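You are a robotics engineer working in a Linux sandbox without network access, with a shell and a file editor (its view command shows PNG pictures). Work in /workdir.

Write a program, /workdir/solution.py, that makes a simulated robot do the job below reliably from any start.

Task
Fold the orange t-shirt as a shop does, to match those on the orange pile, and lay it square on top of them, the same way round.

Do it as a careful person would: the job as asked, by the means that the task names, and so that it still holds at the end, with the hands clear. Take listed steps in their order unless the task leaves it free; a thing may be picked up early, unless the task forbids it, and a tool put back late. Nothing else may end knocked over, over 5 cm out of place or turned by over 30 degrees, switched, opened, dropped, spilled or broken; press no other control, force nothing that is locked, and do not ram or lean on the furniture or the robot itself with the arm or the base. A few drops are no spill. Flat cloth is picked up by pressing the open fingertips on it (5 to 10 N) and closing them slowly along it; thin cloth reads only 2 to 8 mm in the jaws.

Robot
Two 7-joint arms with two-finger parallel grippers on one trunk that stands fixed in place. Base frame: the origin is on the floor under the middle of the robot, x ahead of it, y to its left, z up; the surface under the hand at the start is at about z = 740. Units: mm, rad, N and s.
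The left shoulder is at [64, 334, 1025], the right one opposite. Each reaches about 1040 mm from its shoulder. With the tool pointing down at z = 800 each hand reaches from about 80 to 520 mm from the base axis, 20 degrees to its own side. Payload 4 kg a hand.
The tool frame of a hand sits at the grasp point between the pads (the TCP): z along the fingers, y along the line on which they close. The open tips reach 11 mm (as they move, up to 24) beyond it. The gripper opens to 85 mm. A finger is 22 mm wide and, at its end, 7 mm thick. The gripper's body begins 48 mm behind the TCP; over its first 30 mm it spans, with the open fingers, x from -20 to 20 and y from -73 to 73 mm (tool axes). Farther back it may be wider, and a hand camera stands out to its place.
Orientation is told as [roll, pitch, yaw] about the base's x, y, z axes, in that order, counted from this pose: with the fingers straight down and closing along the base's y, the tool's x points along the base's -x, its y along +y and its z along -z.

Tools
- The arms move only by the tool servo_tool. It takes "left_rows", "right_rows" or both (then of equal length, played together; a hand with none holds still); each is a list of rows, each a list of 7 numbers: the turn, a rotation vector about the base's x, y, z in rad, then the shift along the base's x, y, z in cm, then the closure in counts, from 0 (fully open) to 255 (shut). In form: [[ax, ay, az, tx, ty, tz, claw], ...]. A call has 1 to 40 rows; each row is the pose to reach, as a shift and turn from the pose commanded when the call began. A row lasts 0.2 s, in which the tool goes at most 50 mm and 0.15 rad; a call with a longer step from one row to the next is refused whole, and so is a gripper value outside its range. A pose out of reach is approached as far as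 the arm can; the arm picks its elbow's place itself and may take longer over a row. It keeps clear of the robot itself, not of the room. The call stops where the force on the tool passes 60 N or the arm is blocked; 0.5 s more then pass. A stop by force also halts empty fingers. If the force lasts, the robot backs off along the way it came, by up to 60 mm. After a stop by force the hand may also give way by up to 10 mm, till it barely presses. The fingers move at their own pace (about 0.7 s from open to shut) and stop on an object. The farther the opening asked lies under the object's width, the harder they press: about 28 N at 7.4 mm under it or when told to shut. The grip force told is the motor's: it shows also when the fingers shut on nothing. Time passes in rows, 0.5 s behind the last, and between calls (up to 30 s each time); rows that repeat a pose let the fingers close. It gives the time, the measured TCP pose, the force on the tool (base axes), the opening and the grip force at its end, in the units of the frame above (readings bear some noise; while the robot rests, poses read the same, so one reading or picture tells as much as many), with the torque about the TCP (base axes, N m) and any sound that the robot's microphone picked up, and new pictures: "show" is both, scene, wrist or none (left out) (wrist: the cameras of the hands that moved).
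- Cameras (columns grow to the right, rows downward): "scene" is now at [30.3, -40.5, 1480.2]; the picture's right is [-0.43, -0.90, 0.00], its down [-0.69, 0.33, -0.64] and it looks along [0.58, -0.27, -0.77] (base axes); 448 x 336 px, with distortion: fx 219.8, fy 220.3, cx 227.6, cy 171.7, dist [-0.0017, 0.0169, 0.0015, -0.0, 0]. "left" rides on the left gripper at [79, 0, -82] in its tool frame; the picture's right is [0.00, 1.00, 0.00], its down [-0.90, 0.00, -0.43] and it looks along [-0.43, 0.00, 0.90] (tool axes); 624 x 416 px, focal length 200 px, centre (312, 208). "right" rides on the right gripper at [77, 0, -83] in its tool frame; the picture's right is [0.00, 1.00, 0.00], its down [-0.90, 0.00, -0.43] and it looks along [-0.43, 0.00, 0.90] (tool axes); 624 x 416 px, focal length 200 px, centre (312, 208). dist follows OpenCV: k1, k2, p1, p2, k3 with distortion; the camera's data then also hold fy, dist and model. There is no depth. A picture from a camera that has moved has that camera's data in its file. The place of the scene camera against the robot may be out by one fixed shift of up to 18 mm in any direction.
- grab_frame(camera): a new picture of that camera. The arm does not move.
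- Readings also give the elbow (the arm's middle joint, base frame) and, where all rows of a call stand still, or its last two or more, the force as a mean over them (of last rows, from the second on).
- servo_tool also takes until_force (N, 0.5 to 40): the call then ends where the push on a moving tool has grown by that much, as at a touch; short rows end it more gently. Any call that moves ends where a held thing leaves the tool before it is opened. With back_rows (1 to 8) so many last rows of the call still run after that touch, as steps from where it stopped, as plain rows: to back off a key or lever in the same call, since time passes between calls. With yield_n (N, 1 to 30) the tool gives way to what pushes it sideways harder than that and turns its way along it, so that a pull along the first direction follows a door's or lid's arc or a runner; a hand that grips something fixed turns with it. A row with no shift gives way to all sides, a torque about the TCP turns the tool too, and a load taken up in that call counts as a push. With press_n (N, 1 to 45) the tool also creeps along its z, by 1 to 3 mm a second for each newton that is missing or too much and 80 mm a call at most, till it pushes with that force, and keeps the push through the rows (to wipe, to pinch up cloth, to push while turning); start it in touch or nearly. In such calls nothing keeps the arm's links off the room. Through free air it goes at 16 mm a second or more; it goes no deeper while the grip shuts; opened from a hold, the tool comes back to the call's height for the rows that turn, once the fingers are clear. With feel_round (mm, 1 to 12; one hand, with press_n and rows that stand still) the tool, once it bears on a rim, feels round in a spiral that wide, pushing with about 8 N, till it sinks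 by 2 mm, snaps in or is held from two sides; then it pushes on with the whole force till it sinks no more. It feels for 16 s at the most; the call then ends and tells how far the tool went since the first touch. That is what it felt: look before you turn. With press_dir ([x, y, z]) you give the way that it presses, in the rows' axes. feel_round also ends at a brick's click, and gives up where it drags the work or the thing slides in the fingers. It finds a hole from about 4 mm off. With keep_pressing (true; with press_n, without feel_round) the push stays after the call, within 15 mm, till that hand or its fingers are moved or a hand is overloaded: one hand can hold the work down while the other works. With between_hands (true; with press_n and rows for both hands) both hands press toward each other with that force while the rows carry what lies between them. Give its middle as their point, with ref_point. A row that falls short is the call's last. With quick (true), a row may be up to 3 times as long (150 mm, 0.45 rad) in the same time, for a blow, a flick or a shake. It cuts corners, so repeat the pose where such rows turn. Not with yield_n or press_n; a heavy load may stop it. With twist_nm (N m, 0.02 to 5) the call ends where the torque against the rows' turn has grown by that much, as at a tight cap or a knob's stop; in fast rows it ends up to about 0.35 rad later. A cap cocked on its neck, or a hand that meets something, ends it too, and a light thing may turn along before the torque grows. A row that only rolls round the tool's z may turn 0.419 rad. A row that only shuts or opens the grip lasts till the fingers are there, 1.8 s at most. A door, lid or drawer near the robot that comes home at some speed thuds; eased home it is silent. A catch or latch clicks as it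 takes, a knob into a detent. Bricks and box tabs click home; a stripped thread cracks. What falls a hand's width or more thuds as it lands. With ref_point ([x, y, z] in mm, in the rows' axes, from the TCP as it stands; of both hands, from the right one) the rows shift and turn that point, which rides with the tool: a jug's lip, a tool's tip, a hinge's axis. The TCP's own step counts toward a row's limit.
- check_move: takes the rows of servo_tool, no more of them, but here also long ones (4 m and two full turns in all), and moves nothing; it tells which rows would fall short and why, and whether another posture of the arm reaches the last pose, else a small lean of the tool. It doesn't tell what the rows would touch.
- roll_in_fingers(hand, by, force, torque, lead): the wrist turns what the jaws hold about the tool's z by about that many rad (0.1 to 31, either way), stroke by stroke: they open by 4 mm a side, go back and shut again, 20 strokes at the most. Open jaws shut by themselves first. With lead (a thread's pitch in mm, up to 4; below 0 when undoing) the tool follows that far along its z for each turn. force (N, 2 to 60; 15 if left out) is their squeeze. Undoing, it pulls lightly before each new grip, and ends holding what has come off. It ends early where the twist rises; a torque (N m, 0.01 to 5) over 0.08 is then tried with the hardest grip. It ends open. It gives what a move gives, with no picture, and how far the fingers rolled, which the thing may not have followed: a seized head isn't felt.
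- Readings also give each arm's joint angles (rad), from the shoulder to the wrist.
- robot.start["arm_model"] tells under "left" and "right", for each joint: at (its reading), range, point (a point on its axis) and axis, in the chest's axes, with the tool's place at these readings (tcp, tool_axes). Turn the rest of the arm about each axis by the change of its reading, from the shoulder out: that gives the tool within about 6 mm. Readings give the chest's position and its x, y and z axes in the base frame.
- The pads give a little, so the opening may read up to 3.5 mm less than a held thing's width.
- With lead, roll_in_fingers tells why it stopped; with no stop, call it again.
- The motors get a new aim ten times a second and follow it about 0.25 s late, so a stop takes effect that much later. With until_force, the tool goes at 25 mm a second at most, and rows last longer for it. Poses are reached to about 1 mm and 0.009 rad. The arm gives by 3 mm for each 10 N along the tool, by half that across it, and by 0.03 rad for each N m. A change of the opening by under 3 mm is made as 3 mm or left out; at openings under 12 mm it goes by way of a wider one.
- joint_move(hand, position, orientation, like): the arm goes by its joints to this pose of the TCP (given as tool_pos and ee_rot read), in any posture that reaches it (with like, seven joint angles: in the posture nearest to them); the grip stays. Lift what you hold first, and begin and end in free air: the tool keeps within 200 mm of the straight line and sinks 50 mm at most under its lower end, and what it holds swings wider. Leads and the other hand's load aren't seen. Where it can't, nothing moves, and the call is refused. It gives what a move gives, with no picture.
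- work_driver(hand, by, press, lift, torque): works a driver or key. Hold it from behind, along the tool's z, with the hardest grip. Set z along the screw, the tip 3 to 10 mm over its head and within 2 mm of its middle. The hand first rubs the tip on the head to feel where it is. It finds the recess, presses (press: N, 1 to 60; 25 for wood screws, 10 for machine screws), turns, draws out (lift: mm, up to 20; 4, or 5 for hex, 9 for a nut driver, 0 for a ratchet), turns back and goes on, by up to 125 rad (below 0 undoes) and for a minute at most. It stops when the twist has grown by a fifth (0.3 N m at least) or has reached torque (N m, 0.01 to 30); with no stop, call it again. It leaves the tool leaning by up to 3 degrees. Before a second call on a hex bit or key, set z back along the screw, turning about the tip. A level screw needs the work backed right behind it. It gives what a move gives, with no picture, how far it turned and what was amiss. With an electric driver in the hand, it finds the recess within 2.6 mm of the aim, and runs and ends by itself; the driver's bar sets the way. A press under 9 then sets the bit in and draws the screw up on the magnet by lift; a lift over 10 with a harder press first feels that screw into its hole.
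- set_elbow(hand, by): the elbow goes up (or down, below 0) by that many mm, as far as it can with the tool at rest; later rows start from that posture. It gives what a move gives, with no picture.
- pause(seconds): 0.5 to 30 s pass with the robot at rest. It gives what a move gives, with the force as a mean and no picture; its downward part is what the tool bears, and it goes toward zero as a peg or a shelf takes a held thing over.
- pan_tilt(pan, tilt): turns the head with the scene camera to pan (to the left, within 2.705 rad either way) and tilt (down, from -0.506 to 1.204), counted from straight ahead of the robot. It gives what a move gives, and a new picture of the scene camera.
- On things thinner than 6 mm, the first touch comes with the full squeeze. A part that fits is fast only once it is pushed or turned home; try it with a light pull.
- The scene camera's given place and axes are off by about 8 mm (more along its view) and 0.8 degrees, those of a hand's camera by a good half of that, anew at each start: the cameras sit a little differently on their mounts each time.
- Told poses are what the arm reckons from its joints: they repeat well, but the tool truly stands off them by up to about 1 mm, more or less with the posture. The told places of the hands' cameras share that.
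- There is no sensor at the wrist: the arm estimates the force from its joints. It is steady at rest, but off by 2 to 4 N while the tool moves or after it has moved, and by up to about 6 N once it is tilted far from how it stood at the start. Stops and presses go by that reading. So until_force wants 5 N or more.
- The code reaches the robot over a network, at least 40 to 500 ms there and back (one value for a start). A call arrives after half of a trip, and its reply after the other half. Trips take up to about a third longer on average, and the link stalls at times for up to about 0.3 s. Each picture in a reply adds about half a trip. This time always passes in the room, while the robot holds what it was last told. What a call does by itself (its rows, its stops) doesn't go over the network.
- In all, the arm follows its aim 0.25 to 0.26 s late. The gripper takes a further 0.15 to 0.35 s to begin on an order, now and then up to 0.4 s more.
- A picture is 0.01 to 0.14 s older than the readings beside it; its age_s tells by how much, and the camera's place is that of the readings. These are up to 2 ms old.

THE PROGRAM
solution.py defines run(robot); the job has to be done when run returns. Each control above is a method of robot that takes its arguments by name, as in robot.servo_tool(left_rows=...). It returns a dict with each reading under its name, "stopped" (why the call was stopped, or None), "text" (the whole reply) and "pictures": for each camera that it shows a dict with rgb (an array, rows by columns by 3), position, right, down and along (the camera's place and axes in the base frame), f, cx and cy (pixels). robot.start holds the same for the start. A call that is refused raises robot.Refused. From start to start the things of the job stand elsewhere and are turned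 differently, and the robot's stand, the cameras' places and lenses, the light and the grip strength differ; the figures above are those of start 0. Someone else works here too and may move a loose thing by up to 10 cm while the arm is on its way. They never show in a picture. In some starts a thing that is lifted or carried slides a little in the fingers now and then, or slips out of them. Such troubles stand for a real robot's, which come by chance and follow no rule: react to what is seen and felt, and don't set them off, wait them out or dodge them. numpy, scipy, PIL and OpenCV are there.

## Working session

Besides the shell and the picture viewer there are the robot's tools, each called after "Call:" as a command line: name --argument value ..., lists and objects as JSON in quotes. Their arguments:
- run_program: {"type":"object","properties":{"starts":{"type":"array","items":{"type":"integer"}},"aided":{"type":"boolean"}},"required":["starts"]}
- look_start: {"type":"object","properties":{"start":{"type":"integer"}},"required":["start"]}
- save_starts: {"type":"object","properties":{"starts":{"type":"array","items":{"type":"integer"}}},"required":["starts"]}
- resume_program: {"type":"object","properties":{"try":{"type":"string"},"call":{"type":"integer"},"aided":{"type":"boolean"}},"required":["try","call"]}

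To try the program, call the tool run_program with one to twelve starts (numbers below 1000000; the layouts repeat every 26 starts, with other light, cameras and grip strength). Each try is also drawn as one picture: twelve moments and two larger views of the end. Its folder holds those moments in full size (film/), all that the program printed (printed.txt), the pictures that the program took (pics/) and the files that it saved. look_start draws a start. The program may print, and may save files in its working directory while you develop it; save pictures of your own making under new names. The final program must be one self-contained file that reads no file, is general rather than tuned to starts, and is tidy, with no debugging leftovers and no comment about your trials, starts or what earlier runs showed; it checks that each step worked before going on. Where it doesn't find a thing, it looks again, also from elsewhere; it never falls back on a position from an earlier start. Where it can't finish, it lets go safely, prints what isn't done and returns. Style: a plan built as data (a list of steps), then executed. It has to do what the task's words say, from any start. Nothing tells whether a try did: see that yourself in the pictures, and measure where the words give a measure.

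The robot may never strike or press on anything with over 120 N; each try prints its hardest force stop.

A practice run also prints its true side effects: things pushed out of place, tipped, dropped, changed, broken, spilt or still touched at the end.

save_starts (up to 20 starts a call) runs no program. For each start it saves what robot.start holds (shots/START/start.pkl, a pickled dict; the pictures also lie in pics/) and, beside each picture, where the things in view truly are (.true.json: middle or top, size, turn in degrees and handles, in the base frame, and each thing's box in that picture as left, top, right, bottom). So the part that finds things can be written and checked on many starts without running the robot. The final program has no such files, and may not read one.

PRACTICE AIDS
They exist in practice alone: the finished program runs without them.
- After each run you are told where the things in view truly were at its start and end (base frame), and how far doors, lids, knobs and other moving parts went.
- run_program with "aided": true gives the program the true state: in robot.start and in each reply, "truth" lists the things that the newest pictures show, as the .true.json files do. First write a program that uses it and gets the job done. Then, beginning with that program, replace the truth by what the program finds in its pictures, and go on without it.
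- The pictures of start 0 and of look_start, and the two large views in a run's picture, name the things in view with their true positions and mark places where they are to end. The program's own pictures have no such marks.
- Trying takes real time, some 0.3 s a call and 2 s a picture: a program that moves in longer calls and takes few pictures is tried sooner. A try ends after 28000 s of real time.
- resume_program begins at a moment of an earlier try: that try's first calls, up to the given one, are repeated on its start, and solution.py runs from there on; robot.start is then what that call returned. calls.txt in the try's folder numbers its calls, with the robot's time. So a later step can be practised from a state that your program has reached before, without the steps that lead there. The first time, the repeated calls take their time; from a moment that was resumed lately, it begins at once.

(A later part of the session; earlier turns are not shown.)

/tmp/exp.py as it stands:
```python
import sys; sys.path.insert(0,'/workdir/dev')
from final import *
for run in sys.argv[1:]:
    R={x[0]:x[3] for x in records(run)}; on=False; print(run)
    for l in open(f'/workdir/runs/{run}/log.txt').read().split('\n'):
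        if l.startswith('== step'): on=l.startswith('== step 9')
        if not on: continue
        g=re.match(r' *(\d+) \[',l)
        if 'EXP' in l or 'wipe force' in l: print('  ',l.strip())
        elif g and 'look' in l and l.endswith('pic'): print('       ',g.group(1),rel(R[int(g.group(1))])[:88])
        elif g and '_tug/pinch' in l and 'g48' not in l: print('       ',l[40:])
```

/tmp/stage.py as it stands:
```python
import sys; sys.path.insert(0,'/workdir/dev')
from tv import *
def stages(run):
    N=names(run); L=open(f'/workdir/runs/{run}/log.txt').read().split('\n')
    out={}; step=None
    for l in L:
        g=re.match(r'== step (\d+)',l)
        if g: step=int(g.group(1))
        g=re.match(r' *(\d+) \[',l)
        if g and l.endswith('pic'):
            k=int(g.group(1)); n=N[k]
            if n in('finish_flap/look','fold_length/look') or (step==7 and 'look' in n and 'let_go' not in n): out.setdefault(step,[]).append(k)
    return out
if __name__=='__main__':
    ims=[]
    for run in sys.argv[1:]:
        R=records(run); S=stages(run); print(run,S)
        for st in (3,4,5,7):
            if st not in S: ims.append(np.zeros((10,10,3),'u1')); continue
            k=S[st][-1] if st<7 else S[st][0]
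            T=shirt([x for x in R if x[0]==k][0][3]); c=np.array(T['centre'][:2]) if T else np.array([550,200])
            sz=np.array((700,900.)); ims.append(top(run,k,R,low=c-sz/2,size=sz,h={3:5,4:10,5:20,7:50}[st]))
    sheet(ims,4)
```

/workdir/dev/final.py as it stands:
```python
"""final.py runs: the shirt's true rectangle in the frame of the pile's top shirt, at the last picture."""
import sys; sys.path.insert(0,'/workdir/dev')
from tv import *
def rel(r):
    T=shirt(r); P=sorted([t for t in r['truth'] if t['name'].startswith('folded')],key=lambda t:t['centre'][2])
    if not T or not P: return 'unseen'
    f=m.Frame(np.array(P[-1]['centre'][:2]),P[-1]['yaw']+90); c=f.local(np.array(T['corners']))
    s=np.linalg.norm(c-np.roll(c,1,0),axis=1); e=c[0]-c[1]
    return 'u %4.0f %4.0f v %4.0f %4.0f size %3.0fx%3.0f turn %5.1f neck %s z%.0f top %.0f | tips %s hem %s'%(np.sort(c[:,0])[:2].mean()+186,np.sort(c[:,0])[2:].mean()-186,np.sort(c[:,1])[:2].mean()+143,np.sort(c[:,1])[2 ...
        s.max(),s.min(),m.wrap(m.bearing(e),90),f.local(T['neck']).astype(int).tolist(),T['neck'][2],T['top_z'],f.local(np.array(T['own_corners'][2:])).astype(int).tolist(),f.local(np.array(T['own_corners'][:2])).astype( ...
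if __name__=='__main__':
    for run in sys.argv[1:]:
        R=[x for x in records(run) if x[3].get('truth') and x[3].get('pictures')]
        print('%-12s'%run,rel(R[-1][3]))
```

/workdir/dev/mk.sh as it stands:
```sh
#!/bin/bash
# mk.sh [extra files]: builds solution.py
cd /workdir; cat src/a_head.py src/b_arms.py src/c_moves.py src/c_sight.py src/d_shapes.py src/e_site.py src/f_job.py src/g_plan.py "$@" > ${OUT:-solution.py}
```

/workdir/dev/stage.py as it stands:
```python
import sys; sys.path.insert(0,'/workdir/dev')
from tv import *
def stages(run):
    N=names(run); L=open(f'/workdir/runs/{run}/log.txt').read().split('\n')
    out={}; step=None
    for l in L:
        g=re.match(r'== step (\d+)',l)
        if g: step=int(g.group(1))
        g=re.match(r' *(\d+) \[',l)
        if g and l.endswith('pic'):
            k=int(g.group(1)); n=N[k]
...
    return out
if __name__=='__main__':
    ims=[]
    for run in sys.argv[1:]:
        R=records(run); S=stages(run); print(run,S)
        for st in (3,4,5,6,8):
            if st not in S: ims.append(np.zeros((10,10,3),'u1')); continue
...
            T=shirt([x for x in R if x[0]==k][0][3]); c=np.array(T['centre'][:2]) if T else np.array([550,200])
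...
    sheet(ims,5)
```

View /tmp/m.png

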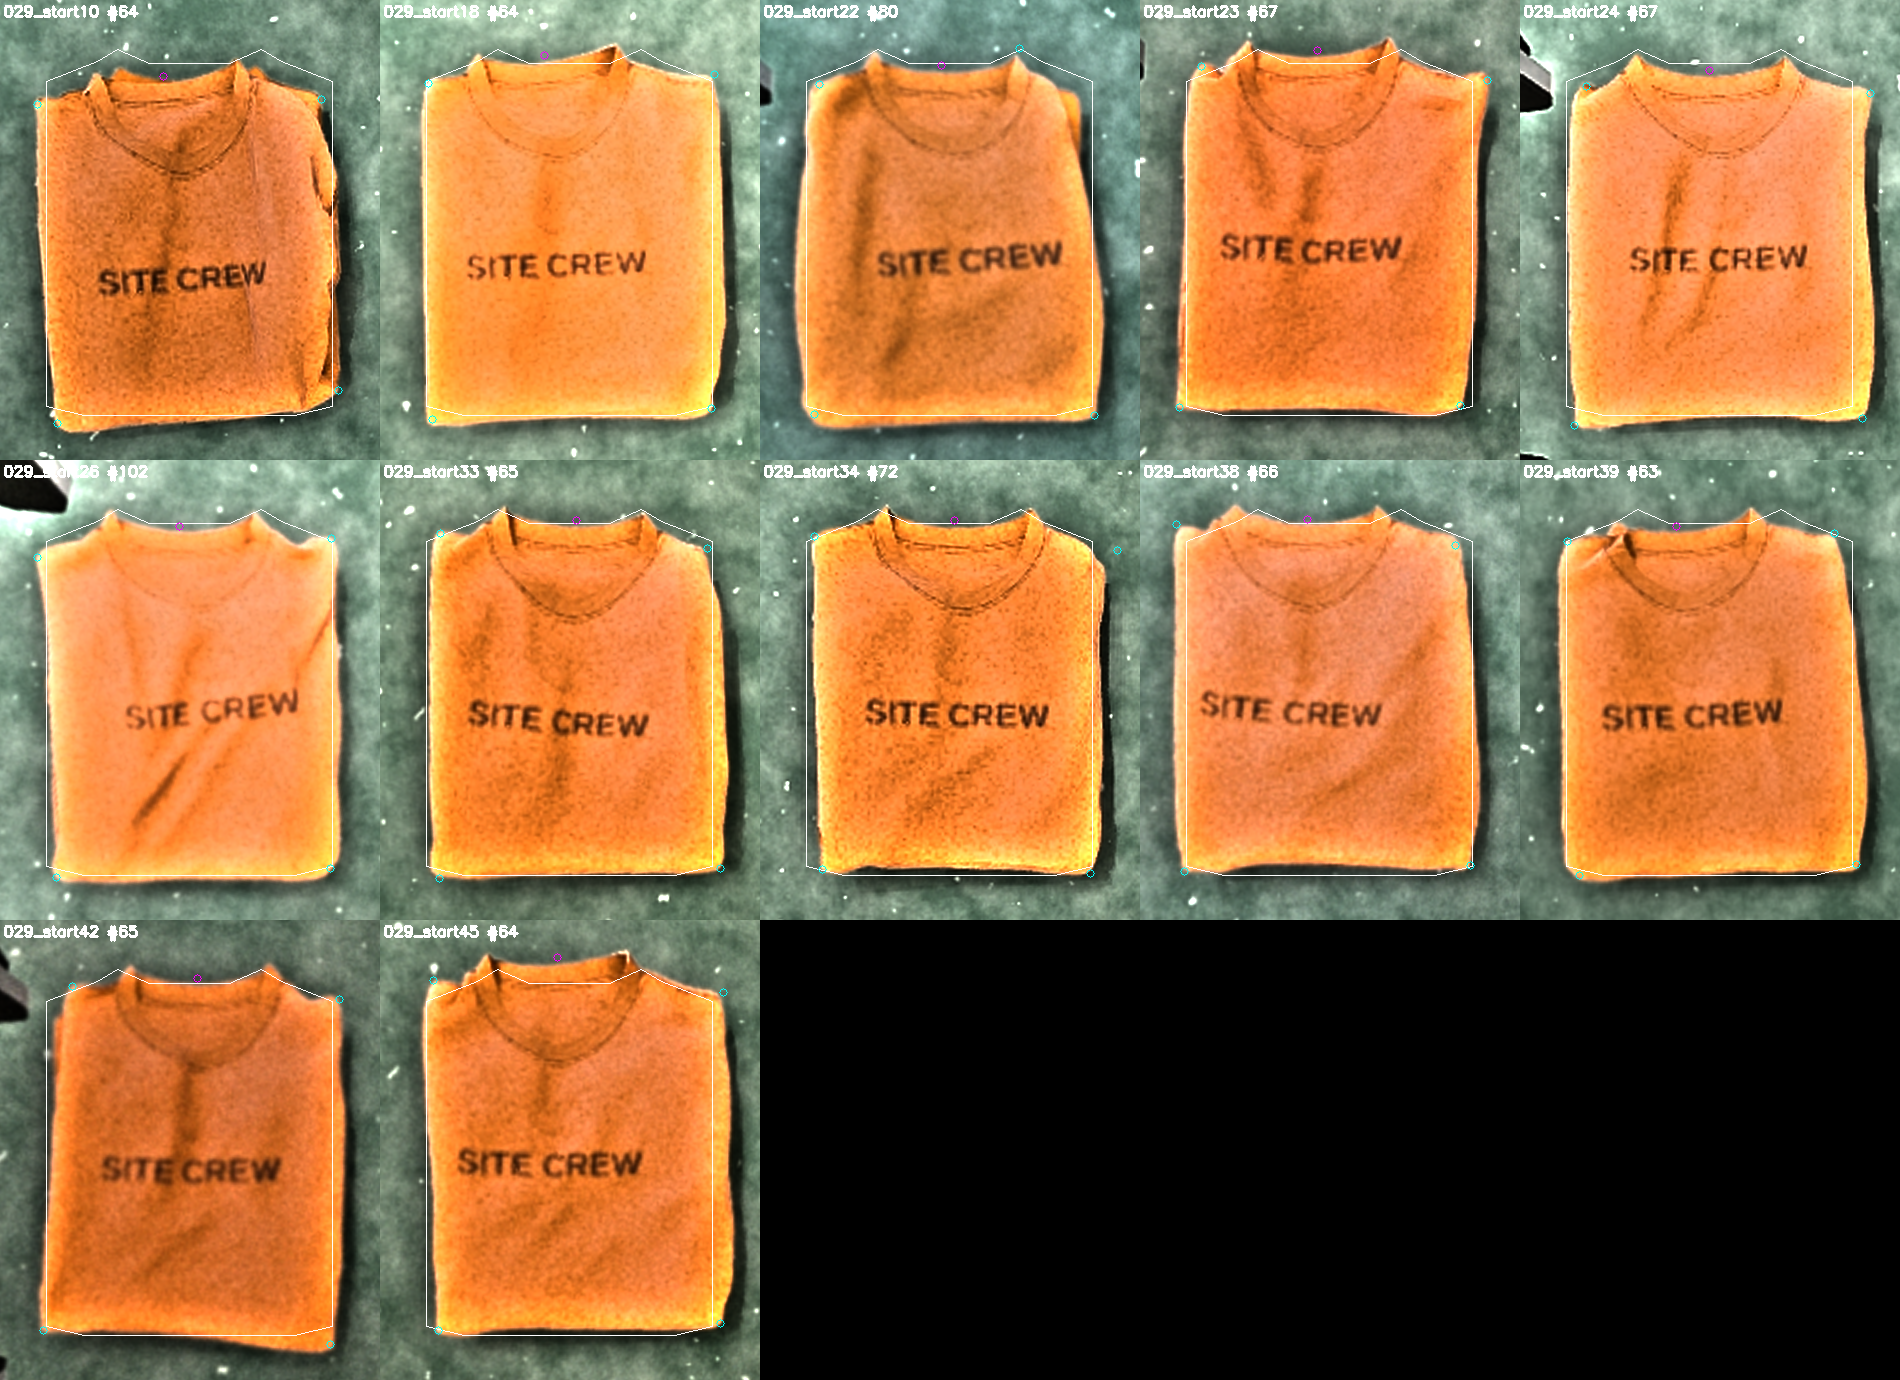

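```bash
cd /workdir; sed -i "s/on=l.startswith('== step 9')/on=l.startswith('== step 8')/" /tmp/exp.py; python /tmp/exp.py $(ls runs | grep ^029_)
```

```text
029_start10
        64 u    9  -58 v    3   -0 size 319x283 turn   6.6 neck [153, 26] z781 top 836 | tips [[-78
   EXP 7 neck [150.  22.] shift -22.5
   wipe force [ 0.5 -2.   4.3] lean [ 0. -0.]
        70 u   10  -58 v    1   -1 size 320x284 turn   3.0 neck [151, 23] z781 top 837 | tips [[-78
   EXP 3 neck [149.  18.] shift -18.0
   wipe force [-3.2 -2.   8.9] lean [ 0. -0.]
        74 u   11  -57 v    1   -3 size 319x282 turn   2.8 neck [149, 17] z781 top 838 | tips [[-78
   EXP tug neck [149.  15.] shift -18.0
             r[584, -146, 828] F3 g4.4  
        80 u   10  -57 v   -1  -12 size 321x276 turn  -0.6 neck [146, -5] z781 top 837 | tips [[-77
   EXP end neck [182. -10.]
029_start18
        64 u    2  -35 v    0   -3 size 336x279 turn   2.2 neck [174, 25] z781 top 815 | tips [[31,
   EXP tug neck [152.  24.] shift -23.75
             r[626, -137, 829] F2 g6.4  
        73 u   11  -30 v   -1  -16 size 336x266 turn  -0.9 neck [176, -4] z781 top 819 | tips [[40,
   EXP 3 neck [156.  -4.] shift 18.0
   wipe force [-1.5 -1.3 10.8] lean [ 0. -0.]
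        77 u   10  -36 v   -5   -7 size 329x278 turn  -0.0 neck [176, 7] z781 top 817 | tips [[39, 
   EXP end neck [159.   9.]
029_start22
        80 u    1  -22 v   36  -10 size 375x203 turn  -0.3 neck [164, 8] z781 top 817 | tips [[-61,
   EXP 7 neck [156.   1.] shift -18.0
   wipe force [2.1 0.1 3. ] lean [0. 0.]
        86 u    2  -37 v   21  -10 size 350x234 turn  -0.7 neck [163, 1] z781 top 816 | tips [[-61,
   EXP 3 neck [154. -10.] shift 18.0
   wipe force [ 1.7 -3.4 11.2] lean [0. 0.]
        90 u    3  -40 v   15   -6 size 335x251 turn  -0.9 neck [163, 5] z781 top 815 | tips [[-61,
   EXP tug neck [158.  -9.] shift 18.0
             r[466, -160, 828] F5 g7.2  
        97 u    5  -35 v   27   -2 size 343x236 turn  -0.1 neck [166, 29] z781 top 817 | tips [[-61
   EXP end neck [162.  14.]
029_start23
        67 u    9  -29 v   -1   -4 size 342x281 turn   0.4 neck [179, 12] z781 top 818 | tips [[44,
   EXP tug neck [164.  16.] shift -18.0
             r[644, -137, 828] F1 g4.8  
        76 u   13  -33 v   -8  -14 size 344x281 turn  -6.9 neck [177, -11] z781 top 820 | tips [[46
   EXP 3 neck [166.  -2.] shift 18.0
   wipe force [-2.8 -2.6 14.1] lean [0. 0.]
        80 u   13  -31 v   -7   -7 size 344x280 turn  -0.4 neck [179, -2] z781 top 818 | tips [[46,
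   EXP end neck [168.   9.]
029_start24
        67 u   -6  -46 v  -14  -14 size 339x284 turn   1.4 neck [159, 0] z781 top 814 | tips [[1, -
   EXP 7 neck [162. -10.] shift 18.0
   wipe force [ 0.4 -0.5  5.5] lean [0. 0.]
        73 u   -6  -48 v  -12   -5 size 336x288 turn   1.6 neck [156, 4] z781 top 814 | tips [[1, -
   EXP 3 neck [162.  -8.] shift 18.0
   wipe force [-0.5 -2.9  6.6] lean [0. 0.]
        77 u   -6  -47 v   -7   -2 size 337x288 turn   1.6 neck [155, 13] z781 top 815 | tips [[2, 
   EXP tug neck [164.   1.] shift -18.0
             r[657, -137, 829] F1 g8.0  
        84 u    3  -44 v  -15  -14 size 335x284 turn  -0.2 neck [158, -13] z781 top 815 | tips [[7,
   EXP end neck [168. -14.]
029_start26
        102 u    3  -44 v    2   -0 size 329x273 turn   1.9 neck [163, 10] z781 top 819 | tips [[81,
   EXP 7 neck [168.  -6.] shift 18.0
   wipe force [-0.3 -1.2  6.6] lean [0. 0.]
        108 u   -0  -44 v    8    7 size 338x266 turn   0.3 neck [161, 18] z781 top 818 | tips [[82,
   EXP 3 neck [179.  -1.] shift 18.0
   wipe force [ 1.3 -3.6  8.6] lean [0. 0.]
        112 u    5  -45 v    5   10 size 328x273 turn   2.0 neck [161, 25] z781 top 817 | tips [[82,
   EXP tug neck [192.  25.] shift -25.0
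             r[754, -83, 896] F3 g47.9  
             r[735, -88, 830] F1 g1.0  
             r[744, -85, 860] F2 g60.5  
             r[744, -85, 863] F2 g60.5  
             r[724, -91, 832] F2 g6.6  
        124 u    3  -43 v    8    4 size 336x268 turn  -0.4 neck [162, -1] z781 top 824 | tips [[79,
   EXP end neck [170.  -9.]
029_start33
        65 u    3  -37 v   -1  -13 size 345x268 turn   2.3 neck [169, -6] z781 top 819 | tips [[-58
   EXP 3 neck [155.  -8.] shift 18.0
   wipe force [-1.3 -3.4 14.7] lean [ 0. -0.]
        71 u    4  -35 v    2   -7 size 344x274 turn   2.2 neck [169, 0] z781 top 818 | tips [[-58,
   EXP 0 neck [158.   6.] shift -18.0
   wipe force [-1.2 -3.4 11.2] lean [ 0. -0.]
        75 u   11  -34 v   -4  -10 size 337x272 turn   1.2 neck [169, -11] z782 top 818 | tips [[-5
   EXP tug neck [156. -11.] shift 18.0
             r[435, -125, 829] F3 g5.2  
        81 u    8  -31 v    7   -3 size 344x272 turn   3.2 neck [173, 14] z781 top 820 | tips [[-53
   EXP end neck [162.  15.]
029_start34
        72 u    4  -40 v  -12  -12 size 332x268 turn  -1.1 neck [169, -4] z781 top 818 | tips [[33,
   EXP 7 neck [159.  -6.] shift 18.0
   wipe force [-1.9 -1.3  9.1] lean [0. 0.]
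        78 u    6  -39 v   -8   -6 size 330x269 turn  -0.9 neck [168, 2] z781 top 815 | tips [[32, 
   EXP 3 neck [159.   1.] shift -18.0
   wipe force [-1.8  0.4  6.8] lean [0. 0.]
        82 u   10  -38 v  -10  -10 size 325x273 turn  -2.3 neck [168, -6] z781 top 816 | tips [[35,
   EXP tug neck [159.  -5.] shift 18.0
             r[445, -23, 829] F1 g7.9  
        89 u   11  -34 v   -6   -8 size 333x272 turn   0.4 neck [171, 21] z781 top 816 | tips [[35,
   EXP end neck [164.  20.]
029_start38
        66 u    8  -32 v   10    6 size 346x280 turn   1.0 neck [170, 22] z781 top 814 | tips [[-36
   EXP 3 neck [162.  18.] shift -18.0
   wipe force [-0.2 -0.1  7.1] lean [ 0. -0.]
        72 u   10  -36 v    4    5 size 343x284 turn   0.6 neck [168, 16] z781 top 813 | tips [[-36
   EXP 0 neck [161.  11.] shift -18.0
   wipe force [-1.5 -0.3 10.7] lean [ 0. -0.]
        76 u   12  -36 v   -1    0 size 339x283 turn  -0.2 neck [167, 7] z781 top 819 | tips [[-36,
   EXP tug neck [162.  -1.] shift 18.0
             r[464, -127, 830] F1 g5.3  
        83 u   12  -29 v    9    8 size 343x285 turn   0.6 neck [173, 29] z781 top 816 | tips [[-36
   EXP end neck [171.  24.]
029_start39
        63 u    6  -33 v    8   -6 size 334x267 turn   2.2 neck [163, 33] z781 top 815 | tips [[-5,
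   EXP tug neck [160.  24.] shift -23.75
             r[632, -133, 829] F1 g6.0  
        72 u    7  -34 v   -3  -11 size 336x276 turn   2.0 neck [164, 10] z781 top 815 | tips [[-3,
   EXP 3 neck [160.  10.] shift -18.0
   wipe force [-0.4 -1.   7.8] lean [0. 0.]
        76 u    8  -33 v   -4  -13 size 336x275 turn   1.6 neck [164, 8] z781 top 818 | tips [[-2, 
   EXP end neck [160.   8.]
029_start42
        65 u   -1  -29 v   -2  -11 size 345x268 turn  -2.8 neck [171, -7] z781 top 813 | tips [[43,
   EXP tug neck [162.  -4.] shift 18.0
             r[458, -128, 830] F1 g3.6  
        73 u   -0  -30 v   -2   -2 size 342x284 turn  -2.4 neck [171, 5] z781 top 814 | tips [[43, 
   EXP 3 neck [198.   6.] shift -18.0
   wipe force [-0.4 -2.8  9.4] lean [0. 0.]
        77 u    1  -27 v   -1   -8 size 347x271 turn  -2.8 neck [172, -2] z781 top 814 | tips [[43,
   EXP end neck [164.  -4.]
029_start45
        64 u    9  -23 v   -9   -9 size 350x282 turn   1.4 neck [192, 12] z780 top 811 | tips [[23,
   EXP tug neck [169.  18.] shift -18.0
             r[675, -122, 884] F1 g47.9  
             r[650, -122, 829] F2 g0.0  
             r[667, -122, 878] F2 g60.1  
             r[638, -123, 829] F1 g4.3  
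        75 u   12  -22 v   -3   -9 size 346x278 turn   1.8 neck [190, 9] z779 top 820 | tips [[23, 
   EXP 3 neck [169.   8.] shift -18.0
   wipe force [ 0.2 -0.7  5.3] lean [0. 0.]
        79 u   14  -22 v   -7  -10 size 342x281 turn   1.0 neck [189, 6] z779 top 816 | tips [[25, 
   EXP end neck [170.   9.]
```

```bash
cd /workdir; python dev/onpile.py 029_start10:80 029_start18:73,77 029_start22:97 029_start23:76 029_start24:84 029_start26:124 029_start33:81 029_start34:89 029_start38:83 029_start39:72 029_start42:73 029_start45:75 029_start38:76 029_start24:77
```

```text
(no output)
```

View /tmp/m.png

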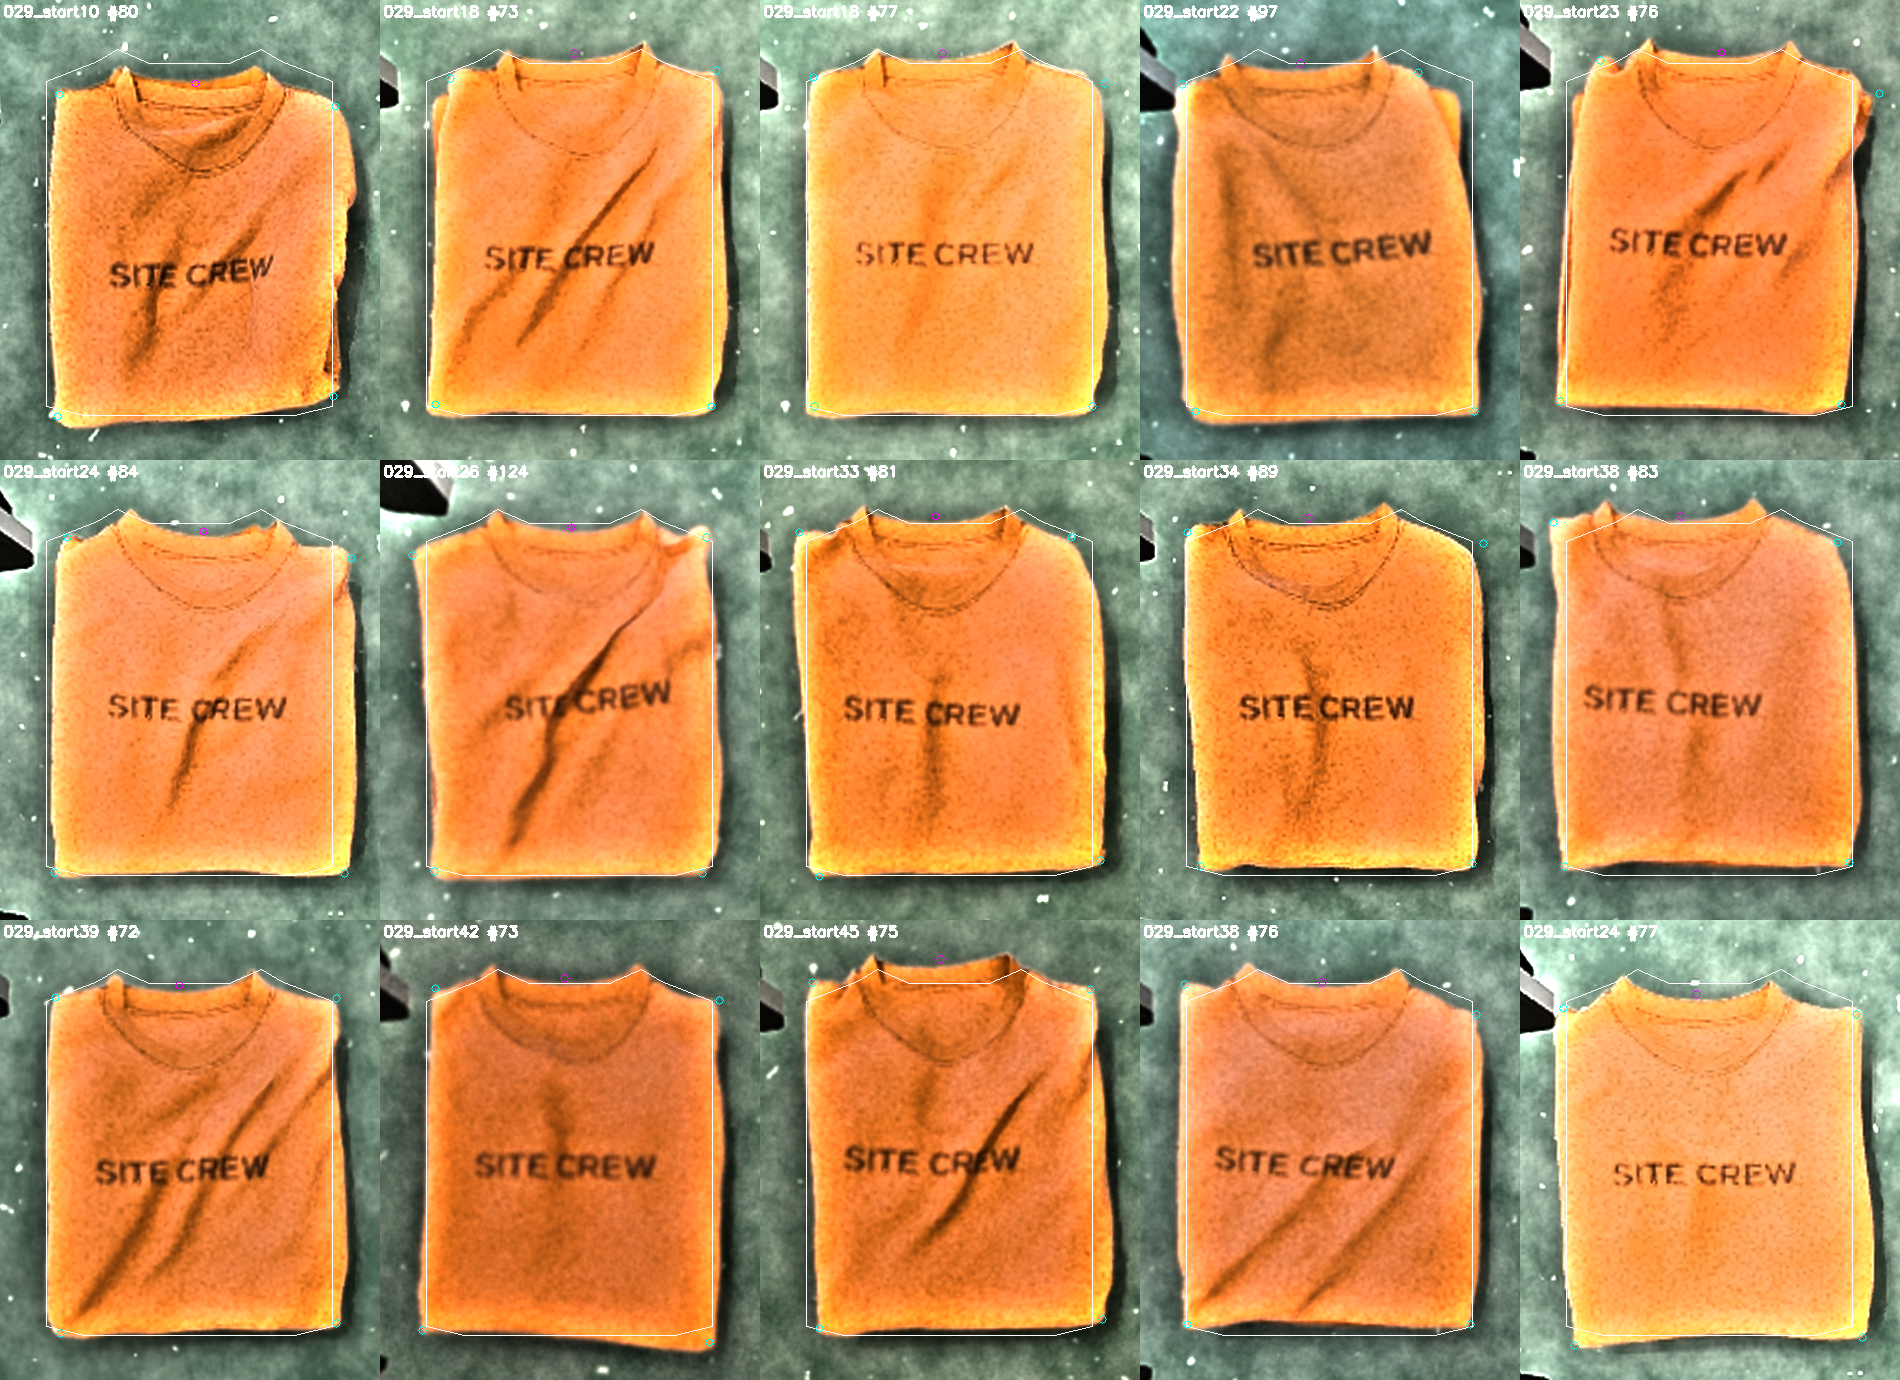

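```bash
cd /workdir; cat dev/stage.py | head -40; python dev/stage.py 029_start10 029_start22 029_start26
```

```text
import sys; sys.path.insert(0,'/workdir/dev')
from tv import *
def stages(run):
    N=names(run); L=open(f'/workdir/runs/{run}/log.txt').read().split('\n')
    out={}; step=None
    for l in L:
        g=re.match(r'== step (\d+)',l)
        if g: step=int(g.group(1))
        g=re.match(r' *(\d+) \[',l)
        if g and l.endswith('pic'):
            k=int(g.group(1)); n=N[k]
            if n in('finish_flap/look','fold_length/look','fold_sleeve/look') or (step==8 and 'look' in n and 'let_go' not in n): out.setdefault(step,[]).append(k)
    return out
if __name__=='__main__':
    ims=[]
    for run in sys.argv[1:]:
        R=records(run); S=stages(run); print(run,S)
        for st in (3,4,5,6,8):
            if st not in S: ims.append(np.zeros((10,10,3),'u1')); continue
            k=S[st][-1] if st<8 else S[st][0]
            T=shirt([x for x in R if x[0]==k][0][3]); c=np.array(T['centre'][:2]) if T else np.array([550,200])
            sz=np.array((700,900.)); ims.append(top(run,k,R,low=c-sz/2,size=sz,h={3:5,4:5,5:10,6:20,8:50}[st]))
    sheet(ims,5)
029_start10 {3: [30], 4: [34], 5: [40], 6: [45], 8: [64, 70, 74, 80]}
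029_start22 {3: [40], 4: [45], 5: [52], 6: [61], 8: [80, 86, 90, 97]}
029_start26 {3: [31, 67], 4: [36, 71], 5: [43, 78], 6: [83], 8: [102, 108, 112, 124]}
```

View /tmp/m.png

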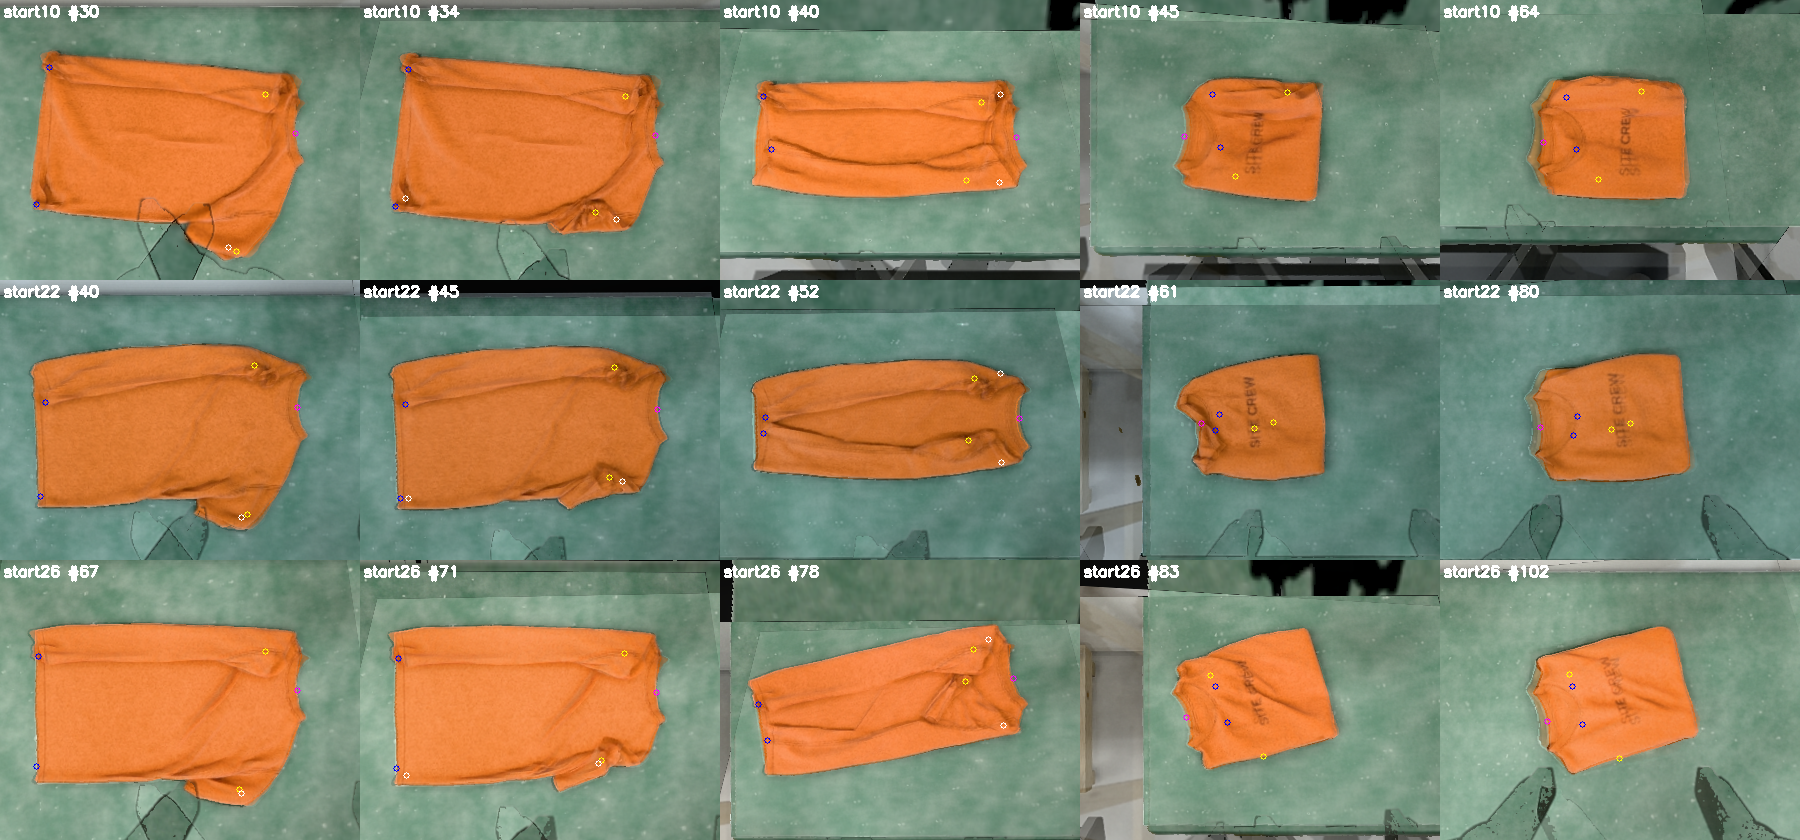

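```bash
cd /workdir; for r in 10 22; do echo "--- $r"; awk '/== step 3/,/== step 4/' runs/029_start$r/log.txt | cut -c1-150 | tail -22; done; echo --- 26; awk '/== step 5/,/== step [26]/' runs/029_start26/log.txt | cut -c1-150 | grep -v '^      T' | head -70
```

```text
--- 10
== step 3 fold in the far side after call 27
 28 [1513|112.7] _run_code/fold_far_side     l[857, 411, 788] F1 g3.2 r[806, -140, 788] F1 g2.8  pic
      T [[536, 458, 742], [884, 415, 783], [817, -116, 745], [420, -42, 741]] neck [715, -190, 742] open 0.75 top 791.0
      . border [134, 149] 
 29 [1537|114.2] fold_far_side/finish_flap   l[860, 411, 780] F2 g3.2 r[795, -139, 780] F2 g2.8  pic
      T [[536, 458, 742], [887, 415, 775], [814, -116, 745], [420, -42, 741]] neck [715, -190, 742] open 0.75 top 785.0
      . border [137, 141] 
 30 [1594|118.5] finish_flap/look            l[623, 380, 1150] F1 g85.1 r[622, -181, 1150] F1 g85.1  pic
      T [[536, 458, 742], [880, 426, 761], [812, -115, 745], [420, -42, 741]] neck [714, -190, 742] open 0.75 top 790.0
      . fit (Fr(779,442,-96.9) 0.65) 
      . fit (Fr(707,460,-89.0) 0.938) 
      . spine (Fr(777,443,-95.3) 634 0.938) 
      . border [139, 141] 
      . shows_print False 
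      . fullness 0.87 
== step 4 fold in the near sleeve after call 30
--- 22
== step 3 fold in the far side after call 37
 38 [1738|145.7] _run_code/fold_far_side     l[754, 311, 791] F2 g2.0 r[778, -241, 789] F6 g3.2  pic
      T [[477, 323, 742], [761, 315, 765], [808, -212, 745], [433, -193, 741]] neck [704, -319, 742] open 0.74 top 785.0
      . border [162, 150] 
 39 [1765|147.4] fold_far_side/finish_flap   l[702, 309, 782] F1 g2.0 r[764, -241, 782] F5 g3.2  pic
      T [[477, 323, 742], [708, 313, 757], [803, -213, 744], [433, -193, 741]] neck [701, -320, 742] open 0.71 top 780.0
      . border [128, 143] 
 40 [1813|151.5] finish_flap/look            l[542, 289, 1151] F1 g85.2 r[542, -271, 1150] F3 g85.2  pic
      T [[477, 323, 742], [713, 310, 752], [804, -212, 745], [433, -193, 741]] neck [701, -320, 742] open 0.72 top 782.0
      . fit (Fr(706,332,-89.9) 0.592) 
      . fit (Fr(690,328,-88.9) 0.819) 
      . spine (Fr(704,332,-90.1) 653 0.819) 
      . border [131, 157] 
      . shows_print False 
      . fullness 0.841 
== step 4 fold in the near sleeve after call 40
--- 26
== step 5 fold in the near side after call 36
 37 [1787|151.1] fold_near_side/pinch        l[513, 395, 838] F1 g50.4 r[511, -166, 840] F1 g48.3  
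 38 [1788|152.4] pinch/settle               set_elbow l[513, 395, 839] F1 g50.4  
      SHORT left hand out of reach, approached as far as the arm can: row 1
 39 [1836|156.2] fold_near_side/pinch        l[528, 374, 787] F1 g2.8 r[534, -160, 787] F3 g3.8  
 40 [1893|158.9] _run_code/fold_near_side    l[309, 385, 809] F1 g2.8 r[304, -166, 809] F2 g3.8  pic
      . fit (Fr(524,405,-88.9) 0.879) 
 41 [1951|161.3] _run_code/fold_near_side    l[473, 380, 795] F2 g2.8 r[450, -160, 795] F1 g3.8  pic
      . border [-151, -162] 
 42 [2009|163.5] fold_near_side/finish_flap  l[521, 382, 783] F3 g2.8 r[486, -160, 784] F1 g3.8  pic
      . border [-125, -141] 
 43 [2091|169.2] finish_flap/look            l[371, 336, 1151] F1 g85.0 r[371, -224, 1151] F2 g85.0  pic
      . border [141, 141] 
      . border [-99, -143] 
      . straight (Fr(547,405,-91.2) [240, 285]) 
      . border [4, -1] 
setback: the sides are not folded in straight
 44 [2094|171.2] _run_code/let_go            l[371, 336, 1150] F1 g85.0 r[371, -224, 1151] F2 g85.0  
 45 [2098|173.5] let_go/look                 l[537, 336, 1150] F3 g85.0 r[537, -223, 1150] F1 g85.0  pic
      . border [123, 145] 
setback: the shirt has moved
== step 1 make room on the table after call 45
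 46 [2103|176.1] make_room/look              l[537, 336, 1150] F3 g85.0 r[537, -224, 1151] F1 g85.0  pic
== step 2 lay the shirt out face down after call 46
== step 5 fold in the near side after call 71
 72 [3187|276.8] fold_near_side/pinch        l[476, 385, 839] F4 g50.4 r[500, -128, 840] F2 g48.3  
 73 [3224|280.6] fold_near_side/pinch        l[492, 365, 786] F3 g2.4 r[520, -116, 787] F2 g3.8  
 74 [3261|283.3] _run_code/fold_near_side    l[292, 368, 808] F1 g2.4 r[333, -134, 810] F3 g3.8  pic
      . fit (Fr(504,423,-78.1) 0.81) 
 75 [3298|286.0] _run_code/fold_near_side    l[470, 391, 795] F2 g2.4 r[502, -105, 796] F2 g3.8  pic
      . border [-144, -203] 
 76 [3326|288.4] fold_near_side/finish_flap  l[496, 397, 783] F4 g2.4 r[570, -91, 784] F2 g3.8  pic
      . border [-132, -168] 
 77 [3357|290.6] fold_near_side/finish_flap  l[500, 398, 783] F4 g2.4 r[612, -82, 784] F2 g3.8  pic
      . border [-129, -141] 
 78 [3407|295.9] finish_flap/look            l[350, 336, 1150] F4 g85.0 r[350, -224, 1151] F2 g84.7  pic
      . border [136, 145] 
      . border [-130, -140] 
      . straight (Fr(506,424,-78.1) [265, 285]) 
      . border [0, 9] 
== step 6 fold the collar half over after call 78
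```

```bash
cd /workdir; sed -n 1,60p dev/tv.py
```

```text
"""tv.py run [calls...]: montage of top views at looks."""
import sys,pickle,glob,cv2,numpy as np,os,re
sys.path.insert(0,'/workdir/dev')
from rep import *
os.system('OUT=/tmp/sol.py /workdir/dev/mk.sh'); m=module('/tmp/sol.py')
def fixes(run):
    f=sorted(glob.glob(f'/workdir/runs/{run}/state_*.pkl'),key=lambda p:int(re.findall(r'(\d+)\.pkl',p)[0]))
    return pickle.load(open(f[-1],'rb'))[1]['job']['fixes']
def names(run):
    return {int(l[:3]):l[17:44].strip() for l in open(f'/workdir/runs/{run}/log.txt') if re.match(r' *\d+ \[',l) and l[:3].strip().isdigit()}
def views(run,r,fx=None):
    fx=fx or fixes(run); return [m.View(c,p,fx) for c,p in full(r)['pictures'].items()]
def top(run,k,R=None,low=None,size=(800,1000),text=None,h=3.):
    R=R or records(run); r=[x for x in R if x[0]==k][0][3]; T=shirt(r); V=views(run,r)
    c=np.array(T['centre'][:2]) if T and 'centre' in T else np.array([650,100.])
    low=np.array(low if low is not None else (250,c[1]-size[1]/2)); t=m.TopView(V,low,low+size,(h,))
    items=[('ring',np.array(T['own_corners'])[:2],(255,0,0)),('ring',np.array(T['own_corners'])[2:],(0,255,255)),('ring',np.array(T['neck']),(255,0,255))] if T else []
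    nxt=[x for x in R if k<x[0]<k+6 and x[1]=='servo_tool' and 'refused' not in x[3] and min(x[3]['left_finger_gap'],x[3]['right_finger_gap'])<10]
    if nxt:
        items+=[('ring',np.array(nxt[0][3][h_+'_tool_pos']),(255,255,255)) for h_ in('left','right') if nxt[0][3][h_+'_finger_gap']<10]
    return label(draw(t,items),text or f'{run[4:]} #{k}')
def looks(run):
    N=names(run); return [k for k,n in N.items() if n in('open_out/look','finish_flap/look','fold_length/look')]
def sheet(ims,cols,path='/tmp/m.png'):
    h=max(i.shape[0] for i in ims); w=max(i.shape[1] for i in ims); S=np.zeros((h*-(-len(ims)//cols),w*cols,3),'u1')
    for n,i in enumerate(ims): S[n//cols*h:n//cols*h+i.shape[0],n%cols*w:n%cols*w+i.shape[1]]=i
    cv2.imwrite(path,S)
def job_at(run,k,R=None):
    """A Job as it stood at call k (pile and table from the last saved state before it)."""
    R=R or records(run); fs=sorted((int(re.findall(r'(\d+)\.pkl',p)[0]),p) for p in glob.glob(f'/workdir/runs/{run}/state_*.pkl'))
    st=pickle.load(open([p for n,p in fs if n<=k][-1],'rb'))[1]
    def rich(v):
        if isinstance(v,tuple) and len(v)==3 and isinstance(v[0],str) and v[0]=='@':
            o=object.__new__(getattr(m,v[1])); o.__dict__.update(rich(v[2])); return o
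        return {a:rich(b) for a,b in v.items()} if isinstance(v,dict) else v
    r=[x for x in R if x[0]==k][0][3]
    class Rb: start=full(r); Refused=Refused
    j=m.Job(Rb); j.__dict__.update(rich(st)['job']); j.keep(Rb.start); j.truth=shirt(r); return j
if __name__=='__main__':
    ims=[]
    for a in sys.argv[1:]:
        run,_,ks=a.partition(':'); R=records(run)
        ims+=[top(run,k,R) for k in ([int(x) for x in ks.split(',')] if ks else looks(run))]
    sheet(ims,4 if len(ims)<=16 else 5)
```

```bash
cd /workdir; python dev/tv.py 029_start26:36,40,41,42,43,71,74,75,76,77 029_start10:23,27,28,29,30 029_start22:33,37,38,39,40 2>&1 | tail -3; grep -n "pic$" runs/029_start10/log.txt | head -12 | cut -c1-120;  grep -n "pic$" runs/029_start22/log.txt | head -16 | cut -c1-120
```

```text
3:  1 [   3|  1.8] _run_code/survey           pan_tilt  pic
7:  4 [  31| 20.6] survey/look                 l[416, 379, 1150] F2 g85.1 r[416, -634, 1150] F2 g85.1  pic
14:  5 [  39| 24.2] make_room/look              l[536, 379, 1150] F1 g85.1 r[536, -180, 1150] F3 g85.1  pic
24: 10 [ 352| 42.8] open_out/hang               l[481, 520, 964] F1 g2.1 r[386, -341, 1150] F3 g85.1  pic
31: 15 [ 701| 59.8] open_out/lay_away           l[868, 472, 871] F2 g2.1 r[867, -229, 871] F2 g4.4  pic
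34: 17 [ 792| 65.7] open_out/look               l[537, 379, 1150] F1 g85.1 r[536, -181, 1150] F2 g85.1  pic
45: 21 [1149| 87.5] open_out/lay_away           l[869, 407, 871] F2 g2.1 r[868, -148, 871] F2 g3.2  pic
48: 23 [1233| 92.8] open_out/look               l[537, 380, 1151] F1 g85.1 r[536, -181, 1151] F1 g85.1  pic
60: 27 [1486|111.0] open_out/lay_away           l[868, 407, 871] F2 g3.2 r[868, -148, 870] F3 g2.8  pic
66: 28 [1513|112.7] _run_code/fold_far_side     l[857, 411, 788] F1 g3.2 r[806, -140, 788] F1 g2.8  pic
69: 29 [1537|114.2] fold_far_side/finish_flap   l[860, 411, 780] F2 g3.2 r[795, -139, 780] F2 g2.8  pic
72: 30 [1594|118.5] finish_flap/look            l[623, 380, 1150] F1 g85.1 r[622, -181, 1150] F1 g85.1  pic
3:  1 [   5|  1.8] _run_code/survey           pan_tilt  pic
7:  4 [  33| 22.4] survey/look                 l[416, 282, 1150] F1 g85.2 r[417, -778, 1151] F2 g85.2  pic
14:  5 [  41| 26.2] make_room/look              l[537, 288, 1150] F2 g85.2 r[536, -271, 1150] F4 g85.2  pic
31: 15 [ 477| 53.7] let_go/look                 l[537, 290, 1152] F1 g85.2 r[537, -271, 1150] F2 g85.2  pic
41: 20 [ 746| 72.9] open_out/hang               l[481, 502, 965] F1 g1.6 r[386, -358, 1150] F5 g85.2  pic
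48: 25 [1067| 90.5] open_out/lay_away           l[870, 329, 872] F1 g1.6 r[870, -361, 871] F2 g2.8  pic
51: 27 [1127| 96.3] open_out/look               l[537, 289, 1150] F1 g85.2 r[537, -272, 1150] F4 g84.8  pic
63: 31 [1387|116.7] open_out/lay_away           l[870, 310, 872] F1 g2.4 r[867, -230, 869] F4 g3.2  pic
66: 33 [1448|121.9] open_out/look               l[537, 290, 1151] F2 g85.2 r[537, -272, 1150] F4 g85.2  pic
79: 37 [1700|143.1] open_out/lay_away           l[870, 316, 872] F0 g2.0 r[867, -236, 870] F4 g3.2  pic
85: 38 [1738|145.7] _run_code/fold_far_side     l[754, 311, 791] F2 g2.0 r[778, -241, 789] F6 g3.2  pic
88: 39 [1765|147.4] fold_far_side/finish_flap   l[702, 309, 782] F1 g2.0 r[764, -241, 782] F5 g3.2  pic
91: 40 [1813|151.5] finish_flap/look            l[542, 289, 1151] F1 g85.2 r[542, -271, 1150] F3 g85.2  pic
104: 45 [1983|166.2] fold_sleeve/look            l[500, 288, 1151] F2 g85.2 r[502, -272, 1151] F4 g85.2  pic
110: 48 [2076|174.9] _run_code/fold_near_side    l[295, 306, 809] F1 g3.6 r[336, -241, 809] F4 g4.4  pic
113: 49 [2116|177.0] _run_code/fold_near_side    l[466, 308, 796] F1 g3.2 r[423, -231, 795] F3 g4.4  pic
```

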